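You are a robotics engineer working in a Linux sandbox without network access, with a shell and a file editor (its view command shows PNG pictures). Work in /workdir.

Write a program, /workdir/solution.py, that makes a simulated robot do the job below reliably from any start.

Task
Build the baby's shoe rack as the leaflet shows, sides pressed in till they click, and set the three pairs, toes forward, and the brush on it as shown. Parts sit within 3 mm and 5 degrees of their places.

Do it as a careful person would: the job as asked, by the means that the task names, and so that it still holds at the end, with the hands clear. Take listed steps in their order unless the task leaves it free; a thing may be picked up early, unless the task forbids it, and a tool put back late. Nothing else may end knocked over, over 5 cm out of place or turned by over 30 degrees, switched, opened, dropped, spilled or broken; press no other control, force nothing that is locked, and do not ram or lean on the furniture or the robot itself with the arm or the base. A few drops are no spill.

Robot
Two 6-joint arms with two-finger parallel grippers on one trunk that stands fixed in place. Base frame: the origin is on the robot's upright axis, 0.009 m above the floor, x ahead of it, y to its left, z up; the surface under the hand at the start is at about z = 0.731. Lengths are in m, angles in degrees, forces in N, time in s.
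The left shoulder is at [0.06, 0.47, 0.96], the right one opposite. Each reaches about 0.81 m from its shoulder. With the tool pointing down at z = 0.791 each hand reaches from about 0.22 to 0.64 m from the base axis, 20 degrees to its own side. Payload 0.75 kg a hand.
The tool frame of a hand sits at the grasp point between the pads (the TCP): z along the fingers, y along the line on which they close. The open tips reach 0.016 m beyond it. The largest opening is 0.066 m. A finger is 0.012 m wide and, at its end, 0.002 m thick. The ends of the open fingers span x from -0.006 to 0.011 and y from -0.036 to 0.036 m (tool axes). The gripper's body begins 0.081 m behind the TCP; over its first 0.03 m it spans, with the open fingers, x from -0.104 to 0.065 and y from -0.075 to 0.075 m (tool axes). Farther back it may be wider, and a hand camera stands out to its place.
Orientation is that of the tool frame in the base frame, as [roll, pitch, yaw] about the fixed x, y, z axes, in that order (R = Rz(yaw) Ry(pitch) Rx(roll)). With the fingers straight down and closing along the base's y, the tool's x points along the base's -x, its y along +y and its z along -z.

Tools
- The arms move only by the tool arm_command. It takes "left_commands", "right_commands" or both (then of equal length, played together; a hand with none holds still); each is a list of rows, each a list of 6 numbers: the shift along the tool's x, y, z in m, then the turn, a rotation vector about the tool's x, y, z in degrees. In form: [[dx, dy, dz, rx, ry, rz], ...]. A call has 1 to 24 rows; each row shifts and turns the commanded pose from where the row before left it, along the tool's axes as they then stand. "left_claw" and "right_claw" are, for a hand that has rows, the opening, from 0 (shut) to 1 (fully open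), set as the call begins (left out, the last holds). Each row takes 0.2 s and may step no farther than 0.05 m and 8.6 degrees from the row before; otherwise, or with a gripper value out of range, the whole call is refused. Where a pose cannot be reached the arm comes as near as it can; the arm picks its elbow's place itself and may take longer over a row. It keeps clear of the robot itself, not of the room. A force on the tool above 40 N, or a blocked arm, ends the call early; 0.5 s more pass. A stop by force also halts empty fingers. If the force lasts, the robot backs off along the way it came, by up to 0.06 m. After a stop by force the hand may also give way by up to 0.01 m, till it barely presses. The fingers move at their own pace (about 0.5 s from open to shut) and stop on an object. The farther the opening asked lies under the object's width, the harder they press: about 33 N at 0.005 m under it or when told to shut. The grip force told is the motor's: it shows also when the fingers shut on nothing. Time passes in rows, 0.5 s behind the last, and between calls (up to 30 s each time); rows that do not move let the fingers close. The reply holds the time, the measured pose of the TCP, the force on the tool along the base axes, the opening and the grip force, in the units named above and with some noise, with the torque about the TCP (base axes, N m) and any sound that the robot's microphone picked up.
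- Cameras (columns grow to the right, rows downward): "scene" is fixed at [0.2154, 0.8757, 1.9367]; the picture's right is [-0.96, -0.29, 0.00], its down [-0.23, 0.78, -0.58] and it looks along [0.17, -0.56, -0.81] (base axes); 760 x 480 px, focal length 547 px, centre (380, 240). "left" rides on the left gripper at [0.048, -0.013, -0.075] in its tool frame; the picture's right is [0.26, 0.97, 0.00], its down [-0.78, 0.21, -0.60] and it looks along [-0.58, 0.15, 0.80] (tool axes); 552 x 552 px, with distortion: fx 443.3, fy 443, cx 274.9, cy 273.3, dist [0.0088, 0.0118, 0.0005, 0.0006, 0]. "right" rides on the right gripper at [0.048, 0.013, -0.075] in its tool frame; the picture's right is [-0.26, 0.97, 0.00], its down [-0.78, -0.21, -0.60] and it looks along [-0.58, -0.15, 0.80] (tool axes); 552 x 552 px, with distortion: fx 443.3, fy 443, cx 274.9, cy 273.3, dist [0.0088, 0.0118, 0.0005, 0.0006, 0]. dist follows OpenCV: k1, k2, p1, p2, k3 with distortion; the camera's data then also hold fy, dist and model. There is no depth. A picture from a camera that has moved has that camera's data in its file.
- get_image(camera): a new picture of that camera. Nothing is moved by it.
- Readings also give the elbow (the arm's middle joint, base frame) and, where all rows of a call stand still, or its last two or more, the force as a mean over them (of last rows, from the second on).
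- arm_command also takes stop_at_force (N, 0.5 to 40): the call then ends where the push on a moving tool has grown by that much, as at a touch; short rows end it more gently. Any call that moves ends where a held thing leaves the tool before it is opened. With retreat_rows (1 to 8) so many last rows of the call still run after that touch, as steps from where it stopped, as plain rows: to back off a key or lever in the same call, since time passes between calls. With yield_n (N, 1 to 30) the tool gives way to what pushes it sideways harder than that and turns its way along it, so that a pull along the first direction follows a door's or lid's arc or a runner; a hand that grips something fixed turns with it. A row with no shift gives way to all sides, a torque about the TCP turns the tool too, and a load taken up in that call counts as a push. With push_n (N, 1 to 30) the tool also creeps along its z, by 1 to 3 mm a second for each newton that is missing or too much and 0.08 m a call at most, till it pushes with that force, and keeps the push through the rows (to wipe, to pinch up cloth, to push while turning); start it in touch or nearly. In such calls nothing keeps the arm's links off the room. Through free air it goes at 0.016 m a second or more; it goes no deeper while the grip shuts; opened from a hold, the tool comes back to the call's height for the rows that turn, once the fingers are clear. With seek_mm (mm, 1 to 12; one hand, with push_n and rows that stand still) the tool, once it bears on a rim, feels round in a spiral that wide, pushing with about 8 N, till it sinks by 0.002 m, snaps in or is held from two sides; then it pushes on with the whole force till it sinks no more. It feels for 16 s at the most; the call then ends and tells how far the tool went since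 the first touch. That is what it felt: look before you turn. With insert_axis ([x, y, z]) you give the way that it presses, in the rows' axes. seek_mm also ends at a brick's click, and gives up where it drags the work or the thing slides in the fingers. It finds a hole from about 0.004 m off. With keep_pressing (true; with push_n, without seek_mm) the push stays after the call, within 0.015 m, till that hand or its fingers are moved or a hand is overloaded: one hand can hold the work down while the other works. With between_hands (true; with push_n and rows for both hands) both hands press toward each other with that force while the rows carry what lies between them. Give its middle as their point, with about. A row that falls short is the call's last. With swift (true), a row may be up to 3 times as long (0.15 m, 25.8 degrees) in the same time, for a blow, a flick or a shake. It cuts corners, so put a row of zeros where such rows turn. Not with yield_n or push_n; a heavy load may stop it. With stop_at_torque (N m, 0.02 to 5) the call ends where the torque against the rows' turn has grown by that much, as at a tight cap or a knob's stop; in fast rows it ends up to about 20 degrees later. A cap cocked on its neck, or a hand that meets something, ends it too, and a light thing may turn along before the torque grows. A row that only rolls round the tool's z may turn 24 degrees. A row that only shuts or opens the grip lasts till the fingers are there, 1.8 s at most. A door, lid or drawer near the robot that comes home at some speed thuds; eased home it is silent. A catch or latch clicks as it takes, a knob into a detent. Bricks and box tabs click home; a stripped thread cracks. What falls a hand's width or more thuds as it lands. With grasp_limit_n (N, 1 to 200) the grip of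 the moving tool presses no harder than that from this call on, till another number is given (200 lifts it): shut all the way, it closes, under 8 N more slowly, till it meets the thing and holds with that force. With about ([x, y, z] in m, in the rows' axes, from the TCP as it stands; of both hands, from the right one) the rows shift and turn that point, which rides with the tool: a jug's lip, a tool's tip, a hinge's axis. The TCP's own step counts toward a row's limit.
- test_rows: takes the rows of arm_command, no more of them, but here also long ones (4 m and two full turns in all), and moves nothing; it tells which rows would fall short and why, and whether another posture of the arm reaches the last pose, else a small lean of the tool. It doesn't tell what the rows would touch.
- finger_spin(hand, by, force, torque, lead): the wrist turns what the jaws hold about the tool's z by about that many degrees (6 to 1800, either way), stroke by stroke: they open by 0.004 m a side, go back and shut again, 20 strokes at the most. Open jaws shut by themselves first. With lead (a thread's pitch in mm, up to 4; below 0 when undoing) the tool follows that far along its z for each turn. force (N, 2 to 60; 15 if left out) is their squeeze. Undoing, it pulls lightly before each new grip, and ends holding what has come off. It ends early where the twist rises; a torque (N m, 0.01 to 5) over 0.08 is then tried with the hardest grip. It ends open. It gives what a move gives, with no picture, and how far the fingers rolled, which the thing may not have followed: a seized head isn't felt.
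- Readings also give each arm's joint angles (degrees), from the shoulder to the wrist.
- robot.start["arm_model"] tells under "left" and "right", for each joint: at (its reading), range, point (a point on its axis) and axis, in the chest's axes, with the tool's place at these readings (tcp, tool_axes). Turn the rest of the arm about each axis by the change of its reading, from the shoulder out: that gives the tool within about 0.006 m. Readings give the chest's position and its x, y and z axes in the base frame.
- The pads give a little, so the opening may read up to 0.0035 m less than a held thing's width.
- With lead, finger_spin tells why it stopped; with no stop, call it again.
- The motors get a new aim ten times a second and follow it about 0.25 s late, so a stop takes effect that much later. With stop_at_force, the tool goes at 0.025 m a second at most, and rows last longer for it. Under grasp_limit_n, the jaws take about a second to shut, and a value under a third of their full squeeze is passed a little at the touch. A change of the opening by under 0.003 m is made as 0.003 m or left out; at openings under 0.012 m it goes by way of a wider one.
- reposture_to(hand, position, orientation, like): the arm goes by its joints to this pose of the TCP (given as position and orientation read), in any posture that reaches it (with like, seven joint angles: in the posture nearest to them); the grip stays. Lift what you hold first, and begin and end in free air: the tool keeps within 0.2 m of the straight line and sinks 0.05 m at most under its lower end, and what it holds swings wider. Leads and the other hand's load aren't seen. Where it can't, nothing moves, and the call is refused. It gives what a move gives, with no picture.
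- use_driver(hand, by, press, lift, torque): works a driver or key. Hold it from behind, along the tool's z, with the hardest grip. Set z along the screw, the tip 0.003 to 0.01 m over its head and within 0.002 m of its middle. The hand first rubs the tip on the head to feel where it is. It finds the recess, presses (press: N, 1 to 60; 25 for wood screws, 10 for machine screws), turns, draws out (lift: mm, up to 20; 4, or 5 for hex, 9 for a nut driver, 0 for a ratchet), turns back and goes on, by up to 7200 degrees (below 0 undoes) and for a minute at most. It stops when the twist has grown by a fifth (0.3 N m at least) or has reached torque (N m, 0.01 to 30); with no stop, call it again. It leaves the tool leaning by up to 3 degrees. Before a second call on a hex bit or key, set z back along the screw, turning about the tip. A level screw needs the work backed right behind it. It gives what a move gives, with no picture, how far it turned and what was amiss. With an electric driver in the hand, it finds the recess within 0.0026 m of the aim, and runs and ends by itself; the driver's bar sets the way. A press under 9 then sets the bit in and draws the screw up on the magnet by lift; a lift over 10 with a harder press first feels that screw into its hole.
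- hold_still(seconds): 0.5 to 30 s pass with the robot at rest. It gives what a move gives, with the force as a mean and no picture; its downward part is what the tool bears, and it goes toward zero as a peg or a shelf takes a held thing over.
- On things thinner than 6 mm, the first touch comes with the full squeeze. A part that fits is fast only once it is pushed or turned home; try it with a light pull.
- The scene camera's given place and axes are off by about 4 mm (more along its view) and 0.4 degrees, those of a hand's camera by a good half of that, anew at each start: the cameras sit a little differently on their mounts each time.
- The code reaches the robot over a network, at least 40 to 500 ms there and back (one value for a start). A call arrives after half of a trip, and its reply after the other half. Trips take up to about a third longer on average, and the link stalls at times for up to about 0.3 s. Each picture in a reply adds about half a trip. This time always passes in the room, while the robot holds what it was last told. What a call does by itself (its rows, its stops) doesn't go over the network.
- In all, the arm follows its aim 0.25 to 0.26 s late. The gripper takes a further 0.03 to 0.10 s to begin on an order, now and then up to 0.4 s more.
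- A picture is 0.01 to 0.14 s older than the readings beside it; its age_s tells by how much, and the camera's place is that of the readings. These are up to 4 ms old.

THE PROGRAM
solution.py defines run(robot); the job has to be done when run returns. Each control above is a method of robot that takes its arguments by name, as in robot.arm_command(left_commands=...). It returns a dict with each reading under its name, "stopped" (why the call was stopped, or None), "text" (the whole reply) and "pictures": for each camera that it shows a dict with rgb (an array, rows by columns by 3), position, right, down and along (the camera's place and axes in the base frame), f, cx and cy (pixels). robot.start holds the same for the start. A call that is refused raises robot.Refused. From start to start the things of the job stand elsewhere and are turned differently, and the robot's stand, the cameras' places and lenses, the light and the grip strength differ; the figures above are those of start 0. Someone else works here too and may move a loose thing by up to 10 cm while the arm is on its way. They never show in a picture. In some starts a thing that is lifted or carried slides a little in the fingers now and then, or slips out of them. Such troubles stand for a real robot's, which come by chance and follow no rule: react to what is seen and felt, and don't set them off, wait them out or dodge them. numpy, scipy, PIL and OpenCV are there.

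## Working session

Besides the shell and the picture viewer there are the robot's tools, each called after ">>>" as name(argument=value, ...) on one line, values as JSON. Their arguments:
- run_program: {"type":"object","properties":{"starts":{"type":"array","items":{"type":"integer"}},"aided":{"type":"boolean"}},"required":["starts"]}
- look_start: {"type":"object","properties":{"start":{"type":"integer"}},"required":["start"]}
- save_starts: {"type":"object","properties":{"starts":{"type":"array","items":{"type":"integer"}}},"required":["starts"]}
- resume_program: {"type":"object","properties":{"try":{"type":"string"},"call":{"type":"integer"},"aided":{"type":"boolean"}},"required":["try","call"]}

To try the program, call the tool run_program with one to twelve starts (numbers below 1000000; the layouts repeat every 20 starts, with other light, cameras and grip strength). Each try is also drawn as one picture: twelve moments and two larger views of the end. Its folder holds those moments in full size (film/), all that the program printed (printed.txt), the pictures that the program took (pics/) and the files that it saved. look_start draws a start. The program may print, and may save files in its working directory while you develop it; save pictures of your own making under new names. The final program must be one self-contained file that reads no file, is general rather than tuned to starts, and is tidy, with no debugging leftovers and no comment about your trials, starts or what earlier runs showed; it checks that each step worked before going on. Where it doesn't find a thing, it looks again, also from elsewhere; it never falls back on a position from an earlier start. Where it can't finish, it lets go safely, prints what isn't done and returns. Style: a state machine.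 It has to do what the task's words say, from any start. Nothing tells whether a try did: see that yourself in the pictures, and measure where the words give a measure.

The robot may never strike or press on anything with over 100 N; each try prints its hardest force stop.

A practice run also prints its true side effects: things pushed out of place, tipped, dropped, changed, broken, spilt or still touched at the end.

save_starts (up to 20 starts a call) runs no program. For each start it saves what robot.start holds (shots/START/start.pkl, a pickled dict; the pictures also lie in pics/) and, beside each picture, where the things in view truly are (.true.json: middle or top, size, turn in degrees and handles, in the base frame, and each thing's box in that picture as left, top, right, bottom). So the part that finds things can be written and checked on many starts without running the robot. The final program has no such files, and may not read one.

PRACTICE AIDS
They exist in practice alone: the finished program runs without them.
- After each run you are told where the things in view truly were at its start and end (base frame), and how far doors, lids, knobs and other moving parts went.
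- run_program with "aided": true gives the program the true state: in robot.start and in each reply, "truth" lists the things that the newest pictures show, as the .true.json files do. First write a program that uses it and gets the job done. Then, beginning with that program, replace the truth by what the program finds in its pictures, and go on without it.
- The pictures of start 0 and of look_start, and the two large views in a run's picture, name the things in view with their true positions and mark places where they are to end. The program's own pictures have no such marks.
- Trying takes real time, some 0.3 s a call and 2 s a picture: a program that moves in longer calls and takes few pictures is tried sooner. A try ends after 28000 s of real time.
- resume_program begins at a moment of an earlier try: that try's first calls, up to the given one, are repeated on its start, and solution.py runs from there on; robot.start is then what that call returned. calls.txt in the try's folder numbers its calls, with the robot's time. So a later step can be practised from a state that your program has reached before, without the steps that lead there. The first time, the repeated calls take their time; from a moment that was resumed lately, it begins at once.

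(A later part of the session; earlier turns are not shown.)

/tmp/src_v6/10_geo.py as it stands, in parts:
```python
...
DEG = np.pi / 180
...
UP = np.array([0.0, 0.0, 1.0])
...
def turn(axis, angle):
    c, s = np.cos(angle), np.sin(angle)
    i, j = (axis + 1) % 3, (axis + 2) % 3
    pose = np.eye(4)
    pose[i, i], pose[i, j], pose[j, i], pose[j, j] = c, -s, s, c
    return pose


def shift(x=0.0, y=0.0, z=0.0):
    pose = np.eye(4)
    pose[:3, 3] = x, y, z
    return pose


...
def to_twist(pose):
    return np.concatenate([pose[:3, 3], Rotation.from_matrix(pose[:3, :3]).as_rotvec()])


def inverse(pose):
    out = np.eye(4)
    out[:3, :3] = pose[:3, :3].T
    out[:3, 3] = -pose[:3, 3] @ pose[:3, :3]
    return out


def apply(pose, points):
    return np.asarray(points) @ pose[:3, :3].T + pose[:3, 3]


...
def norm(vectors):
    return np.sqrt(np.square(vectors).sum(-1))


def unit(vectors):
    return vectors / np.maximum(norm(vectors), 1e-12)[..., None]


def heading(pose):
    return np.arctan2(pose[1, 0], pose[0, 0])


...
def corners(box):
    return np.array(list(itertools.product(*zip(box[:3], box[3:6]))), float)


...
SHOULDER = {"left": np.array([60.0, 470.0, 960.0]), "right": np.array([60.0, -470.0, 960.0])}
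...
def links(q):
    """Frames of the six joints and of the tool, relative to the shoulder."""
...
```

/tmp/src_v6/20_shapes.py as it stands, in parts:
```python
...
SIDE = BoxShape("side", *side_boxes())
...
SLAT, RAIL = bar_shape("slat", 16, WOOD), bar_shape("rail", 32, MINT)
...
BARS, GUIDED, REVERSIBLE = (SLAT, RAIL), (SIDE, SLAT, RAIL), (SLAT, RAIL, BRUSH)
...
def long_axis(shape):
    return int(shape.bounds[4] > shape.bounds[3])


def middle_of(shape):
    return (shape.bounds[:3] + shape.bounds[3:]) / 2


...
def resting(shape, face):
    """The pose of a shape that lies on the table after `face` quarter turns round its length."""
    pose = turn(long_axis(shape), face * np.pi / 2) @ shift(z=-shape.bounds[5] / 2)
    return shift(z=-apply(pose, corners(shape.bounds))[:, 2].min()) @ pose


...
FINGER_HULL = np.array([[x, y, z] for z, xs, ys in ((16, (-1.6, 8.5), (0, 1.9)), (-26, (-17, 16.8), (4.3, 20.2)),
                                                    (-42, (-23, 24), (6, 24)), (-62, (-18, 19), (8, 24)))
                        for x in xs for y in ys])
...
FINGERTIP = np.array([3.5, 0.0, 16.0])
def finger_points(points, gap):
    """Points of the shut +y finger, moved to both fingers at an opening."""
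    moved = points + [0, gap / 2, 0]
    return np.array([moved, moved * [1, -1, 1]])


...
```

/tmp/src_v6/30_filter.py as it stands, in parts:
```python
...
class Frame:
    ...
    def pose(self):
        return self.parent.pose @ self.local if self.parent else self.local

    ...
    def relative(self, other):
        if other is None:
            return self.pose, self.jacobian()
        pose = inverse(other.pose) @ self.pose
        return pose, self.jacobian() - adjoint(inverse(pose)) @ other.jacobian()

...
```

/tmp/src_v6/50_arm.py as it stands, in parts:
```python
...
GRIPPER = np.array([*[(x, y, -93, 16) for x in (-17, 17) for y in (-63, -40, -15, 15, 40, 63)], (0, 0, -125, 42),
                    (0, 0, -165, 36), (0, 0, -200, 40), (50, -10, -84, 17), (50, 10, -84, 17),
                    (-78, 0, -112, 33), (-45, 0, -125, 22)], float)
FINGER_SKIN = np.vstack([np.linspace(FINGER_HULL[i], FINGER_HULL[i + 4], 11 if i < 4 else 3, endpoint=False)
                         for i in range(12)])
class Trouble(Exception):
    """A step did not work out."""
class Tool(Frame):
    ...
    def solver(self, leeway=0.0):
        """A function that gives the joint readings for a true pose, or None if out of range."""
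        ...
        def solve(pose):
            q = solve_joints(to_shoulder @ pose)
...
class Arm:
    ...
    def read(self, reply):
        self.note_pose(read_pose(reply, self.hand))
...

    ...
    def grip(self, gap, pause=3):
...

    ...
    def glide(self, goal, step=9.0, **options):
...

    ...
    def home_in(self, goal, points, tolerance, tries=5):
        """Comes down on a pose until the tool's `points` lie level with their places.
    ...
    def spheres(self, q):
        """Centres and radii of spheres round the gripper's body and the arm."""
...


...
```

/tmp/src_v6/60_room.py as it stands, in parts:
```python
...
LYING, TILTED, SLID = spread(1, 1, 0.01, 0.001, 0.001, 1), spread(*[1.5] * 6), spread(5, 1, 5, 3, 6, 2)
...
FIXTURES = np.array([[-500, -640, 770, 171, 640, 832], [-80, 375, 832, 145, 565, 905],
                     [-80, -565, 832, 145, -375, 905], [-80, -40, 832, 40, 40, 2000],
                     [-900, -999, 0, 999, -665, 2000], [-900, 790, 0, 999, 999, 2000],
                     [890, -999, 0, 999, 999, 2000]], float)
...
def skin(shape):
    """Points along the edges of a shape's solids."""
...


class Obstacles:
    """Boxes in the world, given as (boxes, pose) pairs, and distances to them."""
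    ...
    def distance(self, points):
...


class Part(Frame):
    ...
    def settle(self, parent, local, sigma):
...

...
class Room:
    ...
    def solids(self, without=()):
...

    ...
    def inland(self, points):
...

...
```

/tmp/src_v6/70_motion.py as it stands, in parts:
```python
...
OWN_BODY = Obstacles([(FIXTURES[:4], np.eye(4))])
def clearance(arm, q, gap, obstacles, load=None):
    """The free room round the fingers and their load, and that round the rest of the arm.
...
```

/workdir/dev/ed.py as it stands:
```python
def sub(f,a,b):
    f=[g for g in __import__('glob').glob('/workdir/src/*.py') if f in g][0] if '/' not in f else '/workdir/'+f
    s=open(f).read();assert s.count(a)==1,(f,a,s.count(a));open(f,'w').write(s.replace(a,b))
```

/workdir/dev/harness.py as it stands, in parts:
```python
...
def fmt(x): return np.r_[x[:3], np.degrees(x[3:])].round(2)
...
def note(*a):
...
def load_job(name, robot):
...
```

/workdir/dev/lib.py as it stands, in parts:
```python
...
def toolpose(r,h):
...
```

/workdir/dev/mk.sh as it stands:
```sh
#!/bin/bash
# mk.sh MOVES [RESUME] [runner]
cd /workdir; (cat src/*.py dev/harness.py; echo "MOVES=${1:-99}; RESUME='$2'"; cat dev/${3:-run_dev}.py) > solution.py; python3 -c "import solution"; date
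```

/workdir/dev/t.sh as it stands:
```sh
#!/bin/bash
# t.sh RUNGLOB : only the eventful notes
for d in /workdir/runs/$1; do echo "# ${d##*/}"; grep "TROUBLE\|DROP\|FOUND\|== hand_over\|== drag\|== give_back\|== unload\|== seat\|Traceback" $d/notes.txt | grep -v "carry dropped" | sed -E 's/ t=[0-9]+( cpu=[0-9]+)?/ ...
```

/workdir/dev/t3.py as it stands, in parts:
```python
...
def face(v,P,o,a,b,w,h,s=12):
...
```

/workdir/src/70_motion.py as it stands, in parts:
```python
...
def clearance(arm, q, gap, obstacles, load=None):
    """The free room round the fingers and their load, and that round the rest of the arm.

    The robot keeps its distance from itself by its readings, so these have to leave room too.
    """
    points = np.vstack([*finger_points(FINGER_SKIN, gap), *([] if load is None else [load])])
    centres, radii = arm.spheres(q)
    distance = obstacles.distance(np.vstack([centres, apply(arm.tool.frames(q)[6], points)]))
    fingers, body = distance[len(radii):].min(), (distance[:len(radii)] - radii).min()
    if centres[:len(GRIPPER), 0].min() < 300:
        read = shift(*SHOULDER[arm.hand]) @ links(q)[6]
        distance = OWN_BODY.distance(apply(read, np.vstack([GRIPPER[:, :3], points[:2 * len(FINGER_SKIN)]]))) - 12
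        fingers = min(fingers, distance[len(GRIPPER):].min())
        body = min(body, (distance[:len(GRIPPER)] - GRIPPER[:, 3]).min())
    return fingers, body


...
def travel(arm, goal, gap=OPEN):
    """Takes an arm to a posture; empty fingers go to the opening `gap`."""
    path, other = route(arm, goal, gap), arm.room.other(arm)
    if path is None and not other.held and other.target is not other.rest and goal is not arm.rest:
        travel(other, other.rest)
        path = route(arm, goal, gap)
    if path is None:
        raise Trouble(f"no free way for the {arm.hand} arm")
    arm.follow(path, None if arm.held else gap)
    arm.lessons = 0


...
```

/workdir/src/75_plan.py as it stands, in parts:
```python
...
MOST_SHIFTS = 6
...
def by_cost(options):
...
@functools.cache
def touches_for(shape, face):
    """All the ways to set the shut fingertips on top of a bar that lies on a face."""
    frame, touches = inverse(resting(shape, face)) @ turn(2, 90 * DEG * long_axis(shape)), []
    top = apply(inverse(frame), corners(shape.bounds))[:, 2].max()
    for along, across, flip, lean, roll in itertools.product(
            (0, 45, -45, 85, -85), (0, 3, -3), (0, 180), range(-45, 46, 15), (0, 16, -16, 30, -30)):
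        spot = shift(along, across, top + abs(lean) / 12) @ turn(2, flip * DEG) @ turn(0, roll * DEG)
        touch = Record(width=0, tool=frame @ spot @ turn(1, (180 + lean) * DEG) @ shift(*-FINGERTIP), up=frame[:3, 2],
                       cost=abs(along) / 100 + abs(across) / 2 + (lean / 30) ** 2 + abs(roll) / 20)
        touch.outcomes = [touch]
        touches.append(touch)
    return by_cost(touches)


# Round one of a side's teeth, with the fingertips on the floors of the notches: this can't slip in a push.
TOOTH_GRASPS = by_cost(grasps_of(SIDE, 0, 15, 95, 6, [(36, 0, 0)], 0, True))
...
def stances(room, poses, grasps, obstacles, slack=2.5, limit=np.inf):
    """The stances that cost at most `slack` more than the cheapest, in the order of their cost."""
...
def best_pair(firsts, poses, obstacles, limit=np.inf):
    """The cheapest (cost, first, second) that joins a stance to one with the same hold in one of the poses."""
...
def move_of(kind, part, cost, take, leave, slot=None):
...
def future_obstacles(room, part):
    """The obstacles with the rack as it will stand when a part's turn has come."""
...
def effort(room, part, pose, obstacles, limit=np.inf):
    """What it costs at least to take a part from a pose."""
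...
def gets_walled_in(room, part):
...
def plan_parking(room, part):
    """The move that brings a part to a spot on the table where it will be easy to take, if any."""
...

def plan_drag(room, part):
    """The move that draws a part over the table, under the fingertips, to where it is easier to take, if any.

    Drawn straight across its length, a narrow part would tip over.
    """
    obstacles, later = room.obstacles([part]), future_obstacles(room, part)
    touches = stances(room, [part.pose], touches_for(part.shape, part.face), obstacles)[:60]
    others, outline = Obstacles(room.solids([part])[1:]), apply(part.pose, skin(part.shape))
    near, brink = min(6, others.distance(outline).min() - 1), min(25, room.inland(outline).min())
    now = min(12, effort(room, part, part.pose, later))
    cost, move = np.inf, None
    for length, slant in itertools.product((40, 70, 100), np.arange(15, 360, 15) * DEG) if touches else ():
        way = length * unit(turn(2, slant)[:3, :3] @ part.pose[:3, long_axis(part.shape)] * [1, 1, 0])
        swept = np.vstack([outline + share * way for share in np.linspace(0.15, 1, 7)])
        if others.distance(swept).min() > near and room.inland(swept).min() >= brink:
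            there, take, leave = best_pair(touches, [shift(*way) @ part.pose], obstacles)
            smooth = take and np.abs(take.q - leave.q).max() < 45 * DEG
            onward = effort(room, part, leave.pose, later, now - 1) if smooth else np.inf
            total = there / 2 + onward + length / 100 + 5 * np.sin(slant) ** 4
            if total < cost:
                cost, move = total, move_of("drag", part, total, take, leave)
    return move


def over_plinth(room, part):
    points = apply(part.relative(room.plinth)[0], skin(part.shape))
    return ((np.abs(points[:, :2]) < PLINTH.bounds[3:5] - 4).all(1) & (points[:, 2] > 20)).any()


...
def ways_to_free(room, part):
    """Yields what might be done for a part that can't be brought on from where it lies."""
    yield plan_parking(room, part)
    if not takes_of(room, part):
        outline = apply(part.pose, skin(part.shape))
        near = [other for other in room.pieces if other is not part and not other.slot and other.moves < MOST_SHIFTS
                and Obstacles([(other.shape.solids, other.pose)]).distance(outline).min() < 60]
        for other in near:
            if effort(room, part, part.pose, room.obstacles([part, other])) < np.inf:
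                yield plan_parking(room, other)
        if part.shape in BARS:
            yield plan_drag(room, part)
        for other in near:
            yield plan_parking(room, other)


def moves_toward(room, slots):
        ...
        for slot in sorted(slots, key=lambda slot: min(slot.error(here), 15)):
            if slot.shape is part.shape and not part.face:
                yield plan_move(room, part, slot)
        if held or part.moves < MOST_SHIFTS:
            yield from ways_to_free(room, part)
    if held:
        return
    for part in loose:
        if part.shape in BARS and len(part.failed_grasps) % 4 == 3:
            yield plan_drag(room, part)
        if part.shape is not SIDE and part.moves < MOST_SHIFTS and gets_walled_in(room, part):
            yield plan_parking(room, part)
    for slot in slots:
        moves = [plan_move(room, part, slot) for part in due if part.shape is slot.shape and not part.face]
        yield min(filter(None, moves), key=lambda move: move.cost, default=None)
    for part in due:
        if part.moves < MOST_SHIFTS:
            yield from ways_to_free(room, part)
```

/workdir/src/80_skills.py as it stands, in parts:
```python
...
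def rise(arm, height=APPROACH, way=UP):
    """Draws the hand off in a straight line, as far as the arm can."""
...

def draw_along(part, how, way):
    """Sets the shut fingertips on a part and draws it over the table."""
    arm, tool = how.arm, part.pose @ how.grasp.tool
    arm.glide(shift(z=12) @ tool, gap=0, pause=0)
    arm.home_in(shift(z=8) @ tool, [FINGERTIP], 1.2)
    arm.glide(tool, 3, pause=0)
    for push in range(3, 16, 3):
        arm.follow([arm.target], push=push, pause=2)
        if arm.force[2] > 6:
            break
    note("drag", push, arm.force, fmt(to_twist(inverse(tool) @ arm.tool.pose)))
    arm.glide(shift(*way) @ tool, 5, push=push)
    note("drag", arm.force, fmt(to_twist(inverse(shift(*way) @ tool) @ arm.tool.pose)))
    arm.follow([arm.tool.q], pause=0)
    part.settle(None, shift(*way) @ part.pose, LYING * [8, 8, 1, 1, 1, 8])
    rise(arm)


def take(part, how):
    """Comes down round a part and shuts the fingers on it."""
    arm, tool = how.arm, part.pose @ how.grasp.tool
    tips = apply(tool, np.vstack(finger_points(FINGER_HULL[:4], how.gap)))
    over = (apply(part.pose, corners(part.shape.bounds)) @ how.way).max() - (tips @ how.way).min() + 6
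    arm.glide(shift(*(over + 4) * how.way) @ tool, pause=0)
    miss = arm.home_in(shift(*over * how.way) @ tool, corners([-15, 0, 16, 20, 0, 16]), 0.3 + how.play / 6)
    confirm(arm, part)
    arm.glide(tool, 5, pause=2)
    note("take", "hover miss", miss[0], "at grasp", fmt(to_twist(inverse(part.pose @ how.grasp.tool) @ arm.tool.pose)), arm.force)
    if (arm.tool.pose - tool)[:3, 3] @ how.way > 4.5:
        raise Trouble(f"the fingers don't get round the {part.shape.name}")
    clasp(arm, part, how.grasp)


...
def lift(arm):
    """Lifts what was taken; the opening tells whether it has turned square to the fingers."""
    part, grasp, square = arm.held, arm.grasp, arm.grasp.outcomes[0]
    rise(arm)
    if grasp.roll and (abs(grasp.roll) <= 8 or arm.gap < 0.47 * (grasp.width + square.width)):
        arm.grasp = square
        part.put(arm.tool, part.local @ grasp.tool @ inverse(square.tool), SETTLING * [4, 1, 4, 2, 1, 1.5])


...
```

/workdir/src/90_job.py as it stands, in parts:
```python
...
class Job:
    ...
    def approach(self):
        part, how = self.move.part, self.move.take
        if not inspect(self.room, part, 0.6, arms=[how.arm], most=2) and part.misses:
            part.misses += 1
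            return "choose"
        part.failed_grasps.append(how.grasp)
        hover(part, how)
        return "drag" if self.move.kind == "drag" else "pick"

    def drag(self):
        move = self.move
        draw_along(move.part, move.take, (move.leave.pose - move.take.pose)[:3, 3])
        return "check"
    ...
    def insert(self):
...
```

```bash
cd /workdir/dev; python3 - <<'E'
from ed import sub
import re
def cut(name, start, end, new):
    f=f'/workdir/src/{name}.py';s=open(f).read();a=s.index(start);b=s.index(end,a);open(f,'w').write(s[:a]+new+s[b:])
cut('75_plan','def touches_for',"# Round one of a side's teeth",'''def touches_for(shape, face, end):
    """All the ways to set the shut fingertips just off one end (0 or 1) of a part that lies on a face."""
    frame, touches = inverse(resting(shape, face)) @ turn(2, (end + long_axis(shape) / 2) * np.pi), []
    along = apply(inverse(frame), corners(shape.bounds))[:, 0]
    for across, lean, roll, spin in itertools.product(
            (0, 3, -3), (20, 35, 50), (0, 25, -25, 45, -45, 58, -58), range(0, 360, 45)):
        contact = frame @ shift(along.min(), across)
        hand = turn(0, roll * DEG) @ turn(1, (180 - lean) * DEG) @ turn(2, spin * DEG) @ shift(*-FINGERTIP)
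        tips = apply(hand, np.vstack(finger_points(FINGER_HULL[:4], 0)))
        touch = Record(width=0, tool=contact @ shift(-4 - tips[:, 0].max(), 0, 4 - tips[:, 2].min()) @ hand,
                       up=frame[:3, 2], contact=contact, length=np.ptp(along),
                       cost=abs(across) / 2 + lean / 30 + abs(roll) / 25)
        touch.outcomes = [touch]
        touches.append(touch)
    return by_cost(touches)


''')
cut('75_plan','def plan_drag','def over_plinth','''def pushed(pose, touch, way):
    """Where a part comes to lie when a fingertip pushes one of its ends along a way: it swings like a trailer."""
    contact = pose @ touch.contact
    slant = np.arctan2(way @ contact[:3, 1], way @ contact[:3, 0])
    later = 2 * np.arctan(np.tan(slant / 2) * np.exp(1.5 * norm(way) / touch.length))
    return shift(*way) @ contact @ turn(2, slant - later) @ inverse(touch.contact)


def plan_push(room, part):
    """The move that pushes a part over the table by one end, to where it is easier to take, if any."""
    obstacles, later = room.obstacles([part]), future_obstacles(room, part)
    others, outline, middle = Obstacles(room.solids([part])[1:]), skin(part.shape), [middle_of(part.shape)]
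    near = min(6, others.distance(apply(part.pose, outline)).min() - 1)
    brink = min(25, room.inland(apply(part.pose, middle))[0] - 3)
    now, cost, move = min(12, effort(room, part, part.pose, later)), np.inf, None
    for end in (0, 1):
        touches = stances(room, [part.pose], touches_for(part.shape, part.face, end), obstacles)[:60]
        for share, slant in itertools.product((0.15, 0.22, 0.3), (0, 15, -15, 28, -28, 40, -40)) if touches else ():
            touch = touches[0].grasp
            way = share * touch.length * (part.pose @ touch.contact @ turn(2, slant * DEG))[:3, 0] * [1, 1, 0]
            poses = [pushed(part.pose, touch, step * way) for step in np.linspace(0.15, 1, 7)]
            if min(others.distance(apply(pose, outline)).min() for pose in poses) > near \\
                    and room.inland(apply(poses[-1], middle))[0] >= brink:
                there, take, leave = best_pair(touches, [shift(*way) @ part.pose], obstacles)
                smooth = take and np.abs(take.q - leave.q).max() < 45 * DEG
                total = there / 2 + 4 * share + effort(room, part, poses[-1], later, now - 1) if smooth else np.inf
                if total < cost:
                    cost, move = total, move_of("push", part, total, take, leave)
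    return move


''')
sub('75_plan','''        if part.shape in BARS:
            yield plan_drag(room, part)''','''        if part.shape is not SIDE:
            yield plan_push(room, part)''')
sub('75_plan','''        if part.shape in BARS and len(part.failed_grasps) % 4 == 3:
            yield plan_drag(room, part)
        if part.shape is not SIDE and part.moves < MOST_SHIFTS and gets_walled_in(room, part):
            yield plan_parking(room, part)''','''        if part.shape is not SIDE and part.moves < MOST_SHIFTS:
            if len(part.failed_grasps) == 3:
                yield plan_push(room, part)
            if gets_walled_in(room, part):
                yield plan_parking(room, part)''')
cut('80_skills','def draw_along','def take','''def push_along(part, how, way):
    """Pushes a part over the table with the shut fingertips against its end."""
    arm, tool, ahead = how.arm, part.pose @ how.grasp.tool, 4 * (part.pose @ how.grasp.contact)[:3, 0]
    arm.glide(shift(z=20) @ tool, gap=0, pause=0)
    arm.home_in(shift(z=16) @ tool, [FINGERTIP], 1.2)
    arm.glide(tool, 4, pause=0)
    arm.glide(shift(*ahead) @ tool, 2, pause=0)
    note("push", arm.force, apply(arm.tool.pose, FINGERTIP) - apply(shift(*ahead) @ tool, FINGERTIP))
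    arm.glide(shift(*ahead + way) @ tool, 4)
    note("push", arm.force, apply(arm.tool.pose, FINGERTIP) - apply(shift(*ahead + way) @ tool, FINGERTIP))
    part.settle(None, pushed(part.pose, how.grasp, way), LYING * [8, 8, 1, 1, 1, 8])
    note("predicted", fmt(to_twist(part.pose)))
    arm.glide(shift(*way) @ tool, 4, pause=0)
    rise(arm)


''')
sub('80_skills','''    part, grasp, square = arm.held, arm.grasp, arm.grasp.outcomes[0]
    rise(arm)
''','''    part, grasp, square, base = arm.held, arm.grasp, arm.grasp.outcomes[0], arm.room.base
    under_platform = FIXTURES[0, 3] + 6 - apply(part.relative(base)[0], skin(part.shape))[:, 0].min()
    if under_platform > 0:
        rise(arm, under_platform + 6, base.pose[:3, 0] + 0.1 * UP)
    rise(arm)
''')
sub('90_job','''        return "drag" if self.move.kind == "drag" else "pick"

    def drag(self):
        move = self.move
        draw_along(''','''        return "push" if self.move.kind == "push" else "pick"

    def push(self):
        move = self.move
        push_along(''')
sub('70_motion','''        raise Trouble(f"no free way for the {arm.hand} arm")
''','''        raise Trouble(f"no free way for the {arm.hand} arm")
    if not arm.held and arm.gap > gap + 3:
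        arm.grip(gap)
''')
sub('70_motion','''        distance = OWN_BODY.distance(apply(read, np.vstack([GRIPPER[:, :3], points[:2 * len(FINGER_SKIN)]]))) - 12
        fingers = min(fingers, distance[len(GRIPPER):].min())
        body = min(body, (distance[:len(GRIPPER)] - GRIPPER[:, 3]).min())''','''        distance = OWN_BODY.distance(apply(read, np.vstack([GRIPPER[:, :3], points[:2 * len(FINGER_SKIN)]])))
        fingers = min(fingers, distance[len(GRIPPER):].min() - 9)
        body = min(body, (distance[:len(GRIPPER)] - GRIPPER[:, 3]).min() - 15)''')
E
sed -i 's/== drag/== push/' t.sh; sed -i 's/|drag)/|push)/' tt.py
cat > /tmp/q.py <<'E'
import sys;sys.path.insert(0,'/workdir/dev')
from r1 import *
for f,i in (('033_start151/job0476',5),('033_start151/end',5),('031_start111/end',None),('032_start149/job0421',7),('033_start150/job0482',6)):
    R=load_job(f'/workdir/runs/{f}.pkl',None).room
    p=R.parts[i] if i else min((p for p in R.pieces if p.shape is SLAT),key=lambda p:p.pose[0,3]);t=time.time()
    m=plan_push(R,p);print(f,p.pose[:3,3].round(),R.inland(apply(p.pose,[[x,0,0] for x in (-120,-60,0,60,120)])).round(),round(time.time()-t,1),[len(stances(R,[p.pose],touches_for(p.shape,p.face,e),R.obstacles([p]))) for e in (0,1)])
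    if m: w=(m.leave.pose-m.take.pose)[:3,3];P=pushed(p.pose,m.take.grasp,w);print('  ',m.cost,m.take.arm.hand,(p.pose@m.take.grasp.tool)[:3,2].round(2),apply(p.pose@m.take.grasp.tool,FINGERTIP).round(),w.round(),P[:3,3].round(),heading(P)/DEG,heading(p.pose)/DEG)
E
python3 /tmp/q.py
```

```text
033_start151/job0476 [192. 334.   0.] [10. 11. 11. 11.  6.] 1.0 [0, 0]
033_start151/end [189. 340.   0.] [0. 8. 8. 7. 6.] 0.9 [0, 0]
031_start111/end [175. 329.   0.] [13. 13. 12. 11.  6.] 5.7 [1, 0]
   8.644975789254158 left [-0.42  0.31 -0.85] [187. 199.   7.] [44. 61.  0.] [179. 379.   0.] 113.23728482840748 93.80019753834893
032_start149/job0421 [737. 318.  -0.] [ 99.  96. 101. 118.  99.] 1.2 [3, 0]
   8.765172600293283 left [ 0.74  0.1  -0.66] [692. 192.   8.] [-13.  35.   0.] [741. 345.  -0.] 61.470105352300465 70.4778797064888
033_start150/job0482 [210. 370.   0.] [27. 14. 12. 14. 10.] 11.5 [7, 7]
   6.42573252094952 left [-0.43  0.3  -0.85] [224. 240.   7.] [42. 62.  0.] [212. 420.   0.] 115.42363086032137 95.9865435730119
```

```bash
cd /workdir/dev; python3 - <<'E'
from ed import sub
sub('75_plan','up=frame[:3, 2], contact=contact','up=-(frame @ hand)[:3, 2], contact=contact')
sub('80_skills','''    arm.glide(shift(z=20) @ tool, gap=0, pause=0)
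    arm.home_in(shift(z=16) @ tool, [FINGERTIP], 1.2)
''','''    arm.glide(shift(*24 * how.way) @ tool, gap=0, pause=0)
    arm.home_in(shift(*20 * how.way) @ tool, [FINGERTIP], 1.2)
''')
sub('80_skills','''    arm.glide(shift(*way) @ tool, 4, pause=0)
    rise(arm)
''','''    rise(arm, way=how.way)
''')
E
python3 /tmp/q.py
```

```text
033_start151/job0476 [192. 334.   0.] [10. 11. 11. 11.  6.] 1.0 [0, 0]
033_start151/end [189. 340.   0.] [0. 8. 8. 7. 6.] 1.0 [0, 0]
031_start111/end [175. 329.   0.] [13. 13. 12. 11.  6.] 5.9 [1, 0]
   8.540603910979662 left [-0.42  0.31 -0.85] [187. 199.   7.] [44. 61.  0.] [179. 379.   0.] 113.23728482840748 93.80019753834893
032_start149/job0421 [737. 318.  -0.] [ 99.  96. 101. 118.  99.] 0.2 [0, 0]
033_start150/job0482 [210. 370.   0.] [27. 14. 12. 14. 10.] 11.7 [7, 18]
   7.293458514519929 left [-0.43  0.3  -0.85] [224. 240.   7.] [42. 62.  0.] [212. 420.   0.] 115.42363086032137 95.9865435730119
```

```bash
cd /workdir/dev; cat > /tmp/q2.py <<'E'
import sys;sys.path.insert(0,'/workdir/dev')
from r1 import *
for f,i in (('033_start151/job0476',5),('032_start149/job0421',7)):
    R=load_job(f'/workdir/runs/{f}.pkl',None).room;p=R.parts[i];O=R.obstacles([p]);a=R.arms[0];solve=a.tool.solver()
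    for e in (0,1):
        out=[]
        for g in touches_for(p.shape,p.face,e):
            T=p.pose@g.tool;q=solve(T)
            if q is None: continue
            pts=np.vstack(finger_points(FINGER_SKIN,4));c,r=a.spheres(q);rd=shift(*SHOULDER[a.hand])@links(q)[6]
            v=np.array([O.distance(apply(T,pts)).min(),(O.distance(c)-r).min(),OWN_BODY.distance(apply(rd,pts)).min()-9,(OWN_BODY.distance(apply(rd,GRIPPER[:,:3]))-GRIPPER[:,3]).min()-15])
            out.append((min(v-[1.5,4,1.5,4]),v.round(),T[:3,2].round(2),apply(rd,FINGERTIP).round(),(q/DEG).round(),solve(shift(*60*p.pose[:3,:3]@g.up)@T) is not None))
        out.sort(key=lambda x:-x[0]);print(f,e,len(out))
        for o in out[:3]: print('  ',*o[1:])
E
python3 /tmp/q2.py| sed 's/\. / /g;s/  */ /g'
```

```text
033_start151/job0476 0 483
 [ 3 10 7 4.] [-0.41 0.32 -0.85] [194 198 750.] [ -58 35 107 -9 68 -135.] True
 [ 3 13 7 4.] [-0.41 0.32 -0.85] [194 201 750.] [-58 35 108 -9 68 135.] True
 [ 3 10 4 3.] [-0.41 0.32 -0.85] [191 198 750.] [ -58 35 107 -9 68 -135.] True
033_start151/job0476 1 435
 [4 2 1 8.] [-0.65 -0.37 -0.66] [178 465 752.] [ 15 31 137 -11 60 19.] True
 [ 3 15 -0 12.] [-0.65 -0.37 -0.66] [178 468 751.] [ 15 30 137 -11 60 109.] True
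 [ 3 3 -1 24.] [-0.78 -0.38 -0.5 ] [178 468 753.] [ 14 38 130 -9 71 149.] True
032_start149/job0421 0 48
 [ 3 6 436 308.] [ 0.74 0.1 -0.66] [689 187 758.] [ -33 63 56 59 35 -106.] True
 [ 3 6 439 311.] [ 0.74 0.1 -0.66] [692 186 758.] [ -33 63 54 58 35 -105.] True
 [ 3 5 433 306.] [ 0.74 0.1 -0.66] [686 188 758.] [ -33 62 57 60 34 -107.] True
032_start149/job0421 1 0
```

```bash
cd /workdir/dev; python3 - <<'E'
from ed import sub
sub('75_plan','''    for across, lean, roll, spin in itertools.product(
            (0, 3, -3), (20, 35, 50), (0, 25, -25, 45, -45, 58, -58), range(0, 360, 45)):
        contact = frame @ shift(along.min(), across)''','''    for across, lean, roll, spin in itertools.product((0, 3), (15, 25, 35, 50), range(-54, 55, 9), range(0, 360, 20)):
        contact = frame @ shift(along.min(), -across * np.sign(roll))''')
sub('75_plan','cost=abs(across) / 2 + lean / 30 + abs(roll) / 25','cost=across / 2 + abs(lean - 25) / 10 + abs(roll) / 25')
E
python3 /tmp/q.py; python3 /tmp/q2.py| sed 's/\. / /g;s/  */ /g'
```

```text
033_start151/job0476 [192. 334.   0.] [10. 11. 11. 11.  6.] 8.3 [15, 0]
   7.614479996512639 left [-0.45  0.24 -0.86] [198. 202.   7.] [46. 60.  0.] [197. 384.   0.] 112.0608801557069 92.62379286856422
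033_start151/end [189. 340.   0.] [0. 8. 8. 7. 6.] 7.5 [0, 12]
   9.33711881496749 left [-0.42  0.24 -0.87] [194. 209.   6.] [46. 59.  0.] [194. 391.  -1.] -68.33515711280526 -87.74576117078027
031_start111/end [175. 329.   0.] [13. 13. 12. 11.  6.] 8.2 [20, 0]
   7.601486969546977 left [-0.45  0.23 -0.86] [184. 198.   7.] [44. 61.  0.] [179. 380.   0.] 113.23728482840748 93.80019753834893
032_start149/job0421 [737. 318.  -0.] [ 99.  96. 101. 118.  99.] 0.4 [0, 0]
033_start150/job0482 [210. 370.   0.] [27. 14. 12. 14. 10.] 14.5 [42, 80]
   6.26951373394057 left [-0.32  0.23 -0.92] [224. 239.   6.] [42. 62.  0.] [212. 420.   0.] 115.42363086032137 95.9865435730119
033_start151/job0476 0 1779
 [ 3 23 4 6.] [-0.31 0.24 -0.92] [194 199 750.] [-60 30 114 -8 58 121.] True
 [ 3 14 11 14.] [-0.45 0.24 -0.86] [194 200 750.] [-56 33 110 -13 65 129.] True
 [ 3 14 8 14.] [-0.45 0.24 -0.86] [191 200 750.] [-56 33 110 -13 65 129.] True
033_start151/job0476 1 1389
 [ 3 8 1 11.] [-0.67 -0.29 -0.68] [178 466 752.] [ 11 30 137 -8 60 25.] True
 [ 3 9 1 30.] [-0.77 -0.29 -0.57] [178 466 753.] [ 11 35 132 -7 68 -158.] True
 [ 3 18 1 17.] [-0.67 -0.29 -0.68] [178 468 751.] [ 11 29 137 -8 60 105.] True
032_start149/job0421 0 180
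 [ 4 12 447 340.] [ 0.62 0.05 -0.78] [690 190 757.] [-31 65 47 36 40 -65.] True
 [ 4 9 444 337.] [ 0.62 0.05 -0.78] [687 191 757.] [-31 64 49 37 40 -66.] True
 [ 3 10 442 339.] [ 0.62 0.05 -0.78] [690 189 757.] [-31 64 48 36 40 -85.] True
032_start149/job0421 1 0
```

```bash
cd /workdir/dev; cat > /tmp/q3.py <<'E'
import sys;sys.path.insert(0,'/workdir/dev')
from r1 import *
R=load_job(f'/workdir/runs/032_start149/job0421.pkl',None).room;p=R.parts[7];O=R.obstacles([p]);a=R.arms[0];solve=a.tool.solver();n=0
for g in touches_for(p.shape,p.face,0):
    T=p.pose@g.tool;q=solve(T)
    if q is None or min(clearance(a,q,4,O)-np.array([1.5,4]))<0: continue
    h=solve(shift(*60*p.pose[:3,:3]@g.up)@T);n+=1
    if n%4==0:
        c,r=a.spheres(h);print(T[:3,2].round(2),np.abs(h-q).max()/DEG,np.round(clearance(a,h,8,O)),c[(O.distance(c)-r).argmin()].round())
E
python3 /tmp/q3.py | head
```

```text
[ 0.62  0.05 -0.78] 15.968413977005225 [29.  7.] [560. 163. 105.]
[ 0.73  0.02 -0.68] 15.863714084534472 [30. -2.] [546. 170.  85.]
[ 0.62  0.05 -0.78] 15.203738884336975 [38.  1.] [563. 152. 109.]
[ 0.73  0.02 -0.68] 15.48258060162389 [37. -6.] [559. 148. 100.]
```

```bash
cd /workdir/dev; python3 - <<'E'
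from ed import sub
sub('75_plan','up=-(frame @ hand)[:3, 2], contact=contact','up=frame[:3, :3] @ unit(UP - hand[:3, 2]), contact=contact')
E
python3 /tmp/q.py; ./mk.sh 4 033_start151/job0476.pkl
```

```text
033_start151/job0476 [192. 334.   0.] [10. 11. 11. 11.  6.] 8.9 [12, 0]
   7.614479996512639 left [-0.45  0.24 -0.86] [198. 202.   7.] [46. 60.  0.] [197. 384.   0.] 112.0608801557069 92.62379286856422
033_start151/end [189. 340.   0.] [0. 8. 8. 7. 6.] 7.7 [0, 11]
   9.33711881496749 left [-0.42  0.24 -0.87] [194. 209.   6.] [46. 59.  0.] [194. 391.  -1.] -68.33515711280526 -87.74576117078027
031_start111/end [175. 329.   0.] [13. 13. 12. 11.  6.] 8.5 [17, 0]
   7.601486969546977 left [-0.45  0.23 -0.86] [184. 198.   7.] [44. 61.  0.] [179. 380.   0.] 113.23728482840748 93.80019753834893
032_start149/job0421 [737. 318.  -0.] [ 99.  96. 101. 118.  99.] 2.6 [8, 0]
   7.964884766492775 left [ 0.62  0.05 -0.78] [692. 193.   7.] [-19.  52.   0.] [744. 356.  -0.] 56.774338037508045 70.4778797064888
033_start150/job0482 [210. 370.   0.] [27. 14. 12. 14. 10.] 14.5 [49, 70]
   6.255650445088485 left [-0.46  0.21 -0.86] [224. 239.   7.] [42. 62.  0.] [212. 420.   0.] 115.42363086032137 95.9865435730119
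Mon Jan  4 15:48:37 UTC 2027
```

>>> resume_program(try="033_start151", call=476, aided=true)

```text
start 151: the program ran to its end; ended at 1031 s after 67 calls; force stops 0; side effects: none; picture: runs/035_start151/film.png
truly, at the start (base frame, m): rack plinth middle [0.362, 0.017, 0.754], turned -91.0 degrees; rack slat middle [0.219, 0.316, 0.754], turned -89.0 degrees; rack slat middle [0.335, 0.297, 0.754], turned -88.0 degrees; heel rail middle [0.299, 0.317, 0.762], turned -87.0 degrees; rack slat middle [0.375, 0.314, 0.754], turned -84.0 degrees; rack slat middle [0.432, 0.335, 0.754], turned -82.0 degrees; rack slat middle [0.573, 0.232, 0.754], turned -80.0 degrees; heel rail middle [0.498, 0.361, 0.762], turned -90.0 degrees; pram shoe middle [0.671, -0.257, 0.76], turned 96.0 degrees; pram shoe middle [0.507, -0.436, 0.76], turned -101.0 degrees; pram shoe middle [0.573, -0.213, 0.76], turned 176.0 degrees; pram shoe middle [0.29, -0.401, 0.76], turned 97.0 degrees; pram shoe middle [0.331, -0.268, 0.76], turned 88.0 degrees; pram shoe middle [0.417, -0.341, 0.76], turned 85.0 degrees; small shoe brush middle [0.613, -0.06, 0.759], turned -169.0 degrees; stepped side middle [0.375, -0.156, 0.799], turned -88.0 degrees
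truly, at the end (base frame, m): rack plinth middle [0.361, 0.018, 0.754], turned -90.0 degrees; rack slat middle [0.18, 0.351, 0.754], turned -88.0 degrees; rack slat middle [0.283, 0.019, 0.783], turned 90.0 degrees; rack slat middle [0.315, 0.019, 0.783], turned 90.0 degrees; heel rail middle [0.299, 0.317, 0.762], turned -87.0 degrees; rack slat middle [0.381, 0.018, 0.838], turned -90.0 degrees; rack slat middle [0.413, 0.017, 0.838], turned -90.0 degrees; rack slat middle [0.445, 0.018, 0.838], turned -90.0 degrees; heel rail middle [0.498, 0.361, 0.762], turned -90.0 degrees; pram shoe middle [0.671, -0.257, 0.76], turned 96.0 degrees; pram shoe middle [0.507, -0.436, 0.76], turned -101.0 degrees; pram shoe middle [0.573, -0.213, 0.76], turned 176.0 degrees; pram shoe middle [0.29, -0.401, 0.76], turned 97.0 degrees; pram shoe middle [0.331, -0.268, 0.76], turned 88.0 degrees; pram shoe middle [0.417, -0.341, 0.76], turned 85.0 degrees; small shoe brush middle [0.613, -0.06, 0.759], turned -169.0 degrees
placed 7 moves 11 troubles 0
```

```bash
cd /workdir/dev; grep -v view ../runs/035_start151/notes.txt | cut -c1-150; cat > pu1.py <<'E'
from lib import *
run=sys.argv[1];L=pickle.load(open(f'/workdir/runs/{run}/log.pkl','rb'))
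for i,(n,k,r) in enumerate(L[:int(sys.argv[2])]):
    if 'left_position' in r: print(i,n,len(k.get('left_commands',[])),apply(toolpose(r,'left'),FINGERTIP).round(1),r['left_contact_force'],r['left_finger_gap'])
    for t in r.get('truth',[]):
        if 'slat' in t['name'] and t['centre'][0]<.25 and n=='get_image': print('    ',t['centre'],t['yaw'])
E
python3 pu1.py 035_start151 20
```

```text
[476] == push t=0 cpu=13 slat 5 left lean-25 roll-18 at[-132. 0. 7.] cost 7.61 from [192. 334. 0.] to [238. 393. 0.]
[486]  home 2 0.35 q2 109
[488] push [ 1.2 -1.3 -1.9] [ 0.04 -1.08 0.96]
[489] push [ 0.5 -1.1 -2.3] [1.3 0.5 0.08]
[489] predicted [196.54 383.96 0.01 -0. 0. 112.16]
[496] LEFT slat [-7.36 41.77 0. 0. 0. 19.53] 19.20
[496] == search t=924
[500]  rack 124.50 0.88 0.88 [-0.52 0.02 -0.01 -0. 0.01 0.07]
[500] rough slat [200.76 337.47 8.23] 0.7011318
[508] rough slat [199.57 341.33 7.85] 1.4756899
[508] finds (0.90 0.85 True) (0.89 0.83 True) (0.88 0.83 True)
[508] notches [ -0.38 24.56 0.38 -24.56]
[508] FOUND slat [191.19 342.72 0.22 -1.52 -1.4 92.32] face 0
[508] == push t=950 cpu=32 slat 5 left lean-25 roll-18 at[-132. 0. 7.] cost 7.92 from [191. 343. 0.] to [237. 402. 0.]
[518]  home 1 1.02 q2 112
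[520] push [ 1.3 -2.2 -0.1] [-0.05 -1.39 0.45]
[521] push [ 0.9 -0.5 -0.5] [ 0.4 -0.73 0.64]
[521] predicted [195.25 393.23 -0.58 -1.41 -0.87 111.96]
[532] LEFT slat [-9.73 49.87 0.78 0.57 0.47 -0.22] 0.93
[532] == search t=1008
[536] rough slat [196.05 351.58 16.89] 0.6080148
[540]  rack 164.75 0.89 0.88 [-1.59 -0.17 -0.13 -0.01 -0. 0.02]
[542] rough slat [198.66 352.01 7.33] 1.264551
[542] finds (0.81 0.82 True) (0.81 0.83 True) (0.81 0.83 True)
[542] notches [ -0.91 23.58 0.91 -23.58]
[542] FOUND slat [188.98 353.03 -0.11 -1.29 -1.32 91.7 ] face 0
0 arm_command 9 [244.8 232.5 932. ] [1.4, -0.9, -0.1] 0.0659
     [0.183, 0.331, 0.754] -87.0
2 arm_command 3 [244.4 234.2 933. ] [0.3, -1.7, -1.5] 0.0082
3 arm_command 24 [214.1 200.  830.7] [-0.2, -0.7, 1.6] 0.0082
4 arm_command 7 [204.7 193.  807.5] [0.1, -0.3, 1.6] 0.0082
5 reposture_to 0 [204.9 192.7 805.8] [0.4, -1.0, 0.7] 0.0082
     [0.183, 0.331, 0.754] -87.0
7 arm_command 4 [196.6 196.9 773.1] [-0.4, -1.3, 0.3] 0.0
8 arm_command 9 [193.9 198.  767.8] [-1.5, 0.8, 1.2] 0.0
9 arm_command 9 [195.1 196.9 769.2] [-0.7, -0.3, 1.1] 0.0
10 arm_command 6 [191.3 199.5 751. ] [0.5, -0.5, 1.5] 0.0
11 arm_command 3 [190.5 202.5 751.2] [1.2, -1.3, -1.9] 0.0
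12 arm_command 20 [237.5 263.8 750.9] [0.5, -1.1, -2.3] 0.0
13 arm_command 8 [251.9 255.9 809.2] [-1.2, 0.6, -1.7] 0.0
     [0.182, 0.341, 0.754] -88.0
     [0.182, 0.341, 0.754] -88.0
16 arm_command 10 [173.3 315.5 986.9] [0.3, -2.9, 0.6] 0.0659
     [0.182, 0.341, 0.754] -88.0
18 arm_command 5 [230.9 366.8 944.2] [0.7, -0.8, 0.0] 0.0659
     [0.182, 0.341, 0.754] -88.0
```

```bash
cd /workdir/dev; python3 - <<'E'
from ed import sub
def cut(name, start, end, new):
    f=f'/workdir/src/{name}.py';s=open(f).read();a=s.index(start);b=s.index(end,a);open(f,'w').write(s[:a]+new+s[b:])
cut('75_plan','    for across, lean, roll, spin in',"    return by_cost(touches)",'''    for across, lean, roll, spin in itertools.product((2, -1), (20, 27, 35, 50), range(-54, 55, 9), range(0, 360, 20)):
        contact = frame @ shift(along.min(), across * np.sign(roll))
        hand = turn(0, roll * DEG) @ turn(1, (180 - lean) * DEG) @ turn(2, spin * DEG) @ shift(*-FINGERTIP)
        tips, flanks = np.split(apply(hand, finger_points(FINGER_HULL[:8], 0)), 2, 1)
        if flanks[..., 0].max() < tips[..., 0].max():
            tip = max(np.vstack(tips), key=lambda point: point[0])
            touch = Record(width=0, tool=contact @ shift(-4 - tip[0], -tip[1], 4 - tips[..., 2].min()) @ hand,
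                           up=frame[:3, :3] @ unit(UP - hand[:3, 2]), contact=contact, length=np.ptp(along),
                           cost=1 - across / 2 + abs(lean - 35) / 10 + abs(roll) / 25)
            touch.outcomes = [touch]
            touches.append(touch)
''')
E
python3 /tmp/q.py; python3 /tmp/q2.py| sed 's/\. / /g;s/  */ /g'
```

```text
033_start151/job0476 [192. 334.   0.] [10. 11. 11. 11.  6.] 4.2 [1, 0]
   9.784257337318383 left [-0.42  0.43 -0.79] [195. 202.   7.] [46. 60.  0.] [197. 384.   0.] 112.0608801557069 92.62379286856422
033_start151/end [189. 340.   0.] [0. 8. 8. 7. 6.] 1.8 [0, 0]
031_start111/end [175. 329.   0.] [13. 13. 12. 11.  6.] 4.2 [2, 0]
   9.191703020001878 left [-0.43  0.43 -0.79] [177. 198.   7.] [44. 61.  0.] [178. 381.   0.] 113.23728482840748 93.80019753834893
032_start149/job0421 [737. 318.  -0.] [ 99.  96. 101. 118.  99.] 0.3 [0, 0]
033_start150/job0482 [210. 370.   0.] [27. 14. 12. 14. 10.] 5.9 [0, 11]
   9.126244274642993 left [-0.63 -0.41 -0.66] [193. 503.   8.] [ 54. -52.   0.] [222. 320.   0.] 76.5494562865602 95.9865435730119
033_start151/job0476 0 1319
 [3 7 3 4.] [-0.42 0.43 -0.79] [188 200 750.] [-60 39 102 -7 75 123.] True
 [3 3 5 2.] [-0.44 0.32 -0.84] [192 198 750.] [-58 36 105 -10 70 46.] True
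 [3 7 0 1.] [-0.42 0.43 -0.79] [185 199 750.] [-61 39 103 -7 75 123.] True
033_start151/job0476 1 1160
 [ 4 3 -3 14.] [-0.7 -0.49 -0.52] [177 466 753.] [ 19 37 132 -12 68 -171.] False
 [ 3 -1 -3 13.] [-0.74 -0.38 -0.55] [174 469 752.] [ 15 37 132 -8 67 -54.] True
 [ 4 16 -4 4.] [-0.61 -0.48 -0.63] [177 465 752.] [ 20 31 137 -14 61 -165.] True
032_start149/job0421 0 68
 [ 3 -7 445 335.] [ 0.63 0.14 -0.76] [693 188 756.] [-33 69 39 41 47 31.] True
 [ 3 -7 439 304.] [ 0.75 0.22 -0.63] [690 187 758.] [ -35 67 49 62 44 -153.] True
 [ 3 -7 442 307.] [ 0.75 0.22 -0.63] [693 186 758.] [ -35 68 48 61 44 -152.] True
032_start149/job0421 1 0
```

```bash
cd /workdir/dev; ./mk.sh 2 033_start151/job0476.pkl
```

```text
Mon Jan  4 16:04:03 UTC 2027
```

>>> resume_program(try="033_start151", call=476, aided=true)

```text
start 151: the program ran to its end; ended at 948 s after 32 calls; force stops 0; side effects: none; picture: runs/036_start151/film.png
truly, at the start (base frame, m): rack plinth middle [0.362, 0.017, 0.754], turned -91.0 degrees; rack slat middle [0.219, 0.316, 0.754], turned -89.0 degrees; rack slat middle [0.335, 0.297, 0.754], turned -88.0 degrees; heel rail middle [0.299, 0.317, 0.762], turned -87.0 degrees; rack slat middle [0.375, 0.314, 0.754], turned -84.0 degrees; rack slat middle [0.432, 0.335, 0.754], turned -82.0 degrees; rack slat middle [0.573, 0.232, 0.754], turned -80.0 degrees; heel rail middle [0.498, 0.361, 0.762], turned -90.0 degrees; pram shoe middle [0.671, -0.257, 0.76], turned 96.0 degrees; pram shoe middle [0.507, -0.436, 0.76], turned -101.0 degrees; pram shoe middle [0.573, -0.213, 0.76], turned 176.0 degrees; pram shoe middle [0.29, -0.401, 0.76], turned 97.0 degrees; pram shoe middle [0.331, -0.268, 0.76], turned 88.0 degrees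; pram shoe middle [0.417, -0.341, 0.76], turned 85.0 degrees; small shoe brush middle [0.613, -0.06, 0.759], turned -169.0 degrees; stepped side middle [0.375, -0.156, 0.799], turned -88.0 degrees
truly, at the end (base frame, m): rack plinth middle [0.361, 0.018, 0.754], turned -90.0 degrees; rack slat middle [0.182, 0.351, 0.754], turned -86.0 degrees; rack slat middle [0.283, 0.019, 0.783], turned 90.0 degrees; rack slat middle [0.315, 0.019, 0.783], turned 90.0 degrees; heel rail middle [0.299, 0.317, 0.762], turned -87.0 degrees; rack slat middle [0.381, 0.018, 0.838], turned -90.0 degrees; rack slat middle [0.413, 0.017, 0.838], turned -90.0 degrees; rack slat middle [0.445, 0.017, 0.838], turned -90.0 degrees; heel rail middle [0.498, 0.361, 0.762], turned -90.0 degrees; pram shoe middle [0.671, -0.257, 0.76], turned 96.0 degrees; pram shoe middle [0.507, -0.436, 0.76], turned -101.0 degrees; pram shoe middle [0.573, -0.213, 0.76], turned 176.0 degrees; pram shoe middle [0.29, -0.401, 0.76], turned 97.0 degrees; pram shoe middle [0.331, -0.268, 0.76], turned 88.0 degrees; pram shoe middle [0.417, -0.341, 0.76], turned 85.0 degrees; small shoe brush middle [0.613, -0.06, 0.759], turned -169.0 degrees
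placed 7 moves 10 troubles 0
```

```bash
cd /workdir/dev; python3 - <<'E'
from ed import sub
def cut(name, start, end, new):
    f=f'/workdir/src/{name}.py';s=open(f).read();a=s.index(start);b=s.index(end,a);open(f,'w').write(s[:a]+new+s[b:])
cut('75_plan','def touches_for',"    return by_cost(touches)",'''def touches_for(shape, face, end):
    """All the ways to set a finger just off one end (0 or 1) of a part that lies on a face.

    The tip of its pad has to be foremost, for the rest of a finger is slippery. The other finger stays clear.
    """
    frame, touches = inverse(resting(shape, face)) @ turn(2, (end + long_axis(shape) / 2) * np.pi), []
    box, body = apply(inverse(frame), corners(shape.bounds)), Obstacles([(shape.solids, np.eye(4))])
    contact = frame @ shift(box[:, 0].min())
    for gap, lean, roll, spin in itertools.product((26, 52), (5, 15, 30), range(-54, 55, 9), range(0, 360, 15)):
        hand = turn(0, roll * DEG) @ turn(1, (180 - lean) * DEG) @ turn(2, spin * DEG)
        finger = apply(hand, finger_points(FINGER_HULL[:8], gap)[int(hand[0, 1] > 0)])
        foremost = finger[:, 0].argmax()
        tool = contact @ shift(-4 - finger[foremost, 0], -finger[foremost, 1], 5 - finger[:, 2].min()) @ hand
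        if abs(hand[0, 1]) > 0.55 and foremost in (0, 2) \\
                and body.distance(apply(tool, np.vstack(finger_points(FINGER_SKIN, gap)))).min() > 3.9:
            touch = Record(width=gap, tool=tool, up=frame[:3, :3] @ unit(UP - hand[:3, 2]), contact=contact,
                           length=np.ptp(box[:, 0]), cost=abs(lean - 15) / 10 + abs(roll) / 25 + 2 - 2 * abs(hand[0, 1]))
            touch.outcomes = [touch]
            touches.append(touch)
''')
sub('80_skills','@ tool, gap=0, pause=0)','@ tool, gap=how.grasp.width, pause=0)')
sub('80_skills','with the shut fingertips against its end','with a fingertip against its end')
E
python3 /tmp/q.py; ./mk.sh 3 033_start151/job0476.pkl
```

```text
033_start151/job0476 [192. 334.   0.] [10. 11. 11. 11.  6.] 7.2 [10, 1]
   6.7332808611229815 left [-0.45  0.24 -0.86] [205. 230.  14.] [46. 60.  0.] [197. 384.   0.] 112.0608801557069 92.62379286856422
033_start151/end [189. 340.   0.] [0. 8. 8. 7. 6.] 6.6 [0, 5]
   8.088446133076225 left [-0.55  0.24 -0.8 ] [201. 237.  14.] [46. 59.  0.] [194. 391.  -1.] -68.33515711280526 -87.74576117078027
031_start111/end [175. 329.   0.] [13. 13. 12. 11.  6.] 6.7 [11, 0]
   6.629031342684256 left [-0.45  0.23 -0.86] [190. 226.  14.] [44. 61.  0.] [179. 380.   0.] 113.23728482840748 93.80019753834893
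032_start149/job0421 [737. 318.  -0.] [ 99.  96. 101. 118.  99.] 5.1 [30, 7]
   6.937283004246769 left [ 0.62  0.05 -0.78] [694. 223.  14.] [-19.  52.   0.] [744. 356.  -0.] 56.774338037508045 70.4778797064888
033_start150/job0482 [210. 370.   0.] [27. 14. 12. 14. 10.] 13.1 [36, 17]
   5.330130676653299 left [-0.32  0.23 -0.92] [234. 266.  11.] [42. 62.  0.] [212. 420.   0.] 115.42363086032137 95.9865435730119
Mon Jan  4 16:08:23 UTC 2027
```

>>> resume_program(try="033_start151", call=476, aided=true)

```text
start 151: the program ran to its end; ended at 1008 s after 57 calls; force stops 0; side effects: none; picture: runs/037_start151/film.png
truly, at the start (base frame, m): rack plinth middle [0.362, 0.017, 0.754], turned -91.0 degrees; rack slat middle [0.219, 0.316, 0.754], turned -89.0 degrees; rack slat middle [0.335, 0.297, 0.754], turned -88.0 degrees; heel rail middle [0.299, 0.317, 0.762], turned -87.0 degrees; rack slat middle [0.375, 0.314, 0.754], turned -84.0 degrees; rack slat middle [0.432, 0.335, 0.754], turned -82.0 degrees; rack slat middle [0.573, 0.232, 0.754], turned -80.0 degrees; heel rail middle [0.498, 0.361, 0.762], turned -90.0 degrees; pram shoe middle [0.671, -0.257, 0.76], turned 96.0 degrees; pram shoe middle [0.507, -0.436, 0.76], turned -101.0 degrees; pram shoe middle [0.573, -0.213, 0.76], turned 176.0 degrees; pram shoe middle [0.29, -0.401, 0.76], turned 97.0 degrees; pram shoe middle [0.331, -0.268, 0.76], turned 88.0 degrees; pram shoe middle [0.417, -0.341, 0.76], turned 85.0 degrees; small shoe brush middle [0.613, -0.06, 0.759], turned -169.0 degrees; stepped side middle [0.375, -0.156, 0.799], turned -88.0 degrees
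truly, at the end (base frame, m): rack plinth middle [0.361, 0.018, 0.754], turned -90.0 degrees; rack slat middle [0.185, 0.368, 0.754], turned -82.0 degrees; rack slat middle [0.283, 0.019, 0.783], turned 90.0 degrees; rack slat middle [0.315, 0.019, 0.783], turned 90.0 degrees; heel rail middle [0.299, 0.317, 0.762], turned -87.0 degrees; rack slat middle [0.381, 0.018, 0.838], turned -90.0 degrees; rack slat middle [0.413, 0.017, 0.838], turned -90.0 degrees; rack slat middle [0.445, 0.018, 0.838], turned -90.0 degrees; heel rail middle [0.498, 0.361, 0.762], turned -90.0 degrees; pram shoe middle [0.671, -0.257, 0.76], turned 96.0 degrees; pram shoe middle [0.507, -0.436, 0.76], turned -101.0 degrees; pram shoe middle [0.573, -0.213, 0.76], turned 176.0 degrees; pram shoe middle [0.29, -0.401, 0.76], turned 97.0 degrees; pram shoe middle [0.331, -0.268, 0.76], turned 88.0 degrees; pram shoe middle [0.417, -0.341, 0.76], turned 85.0 degrees; small shoe brush middle [0.613, -0.06, 0.759], turned -169.0 degrees
placed 7 moves 11 troubles 0
```

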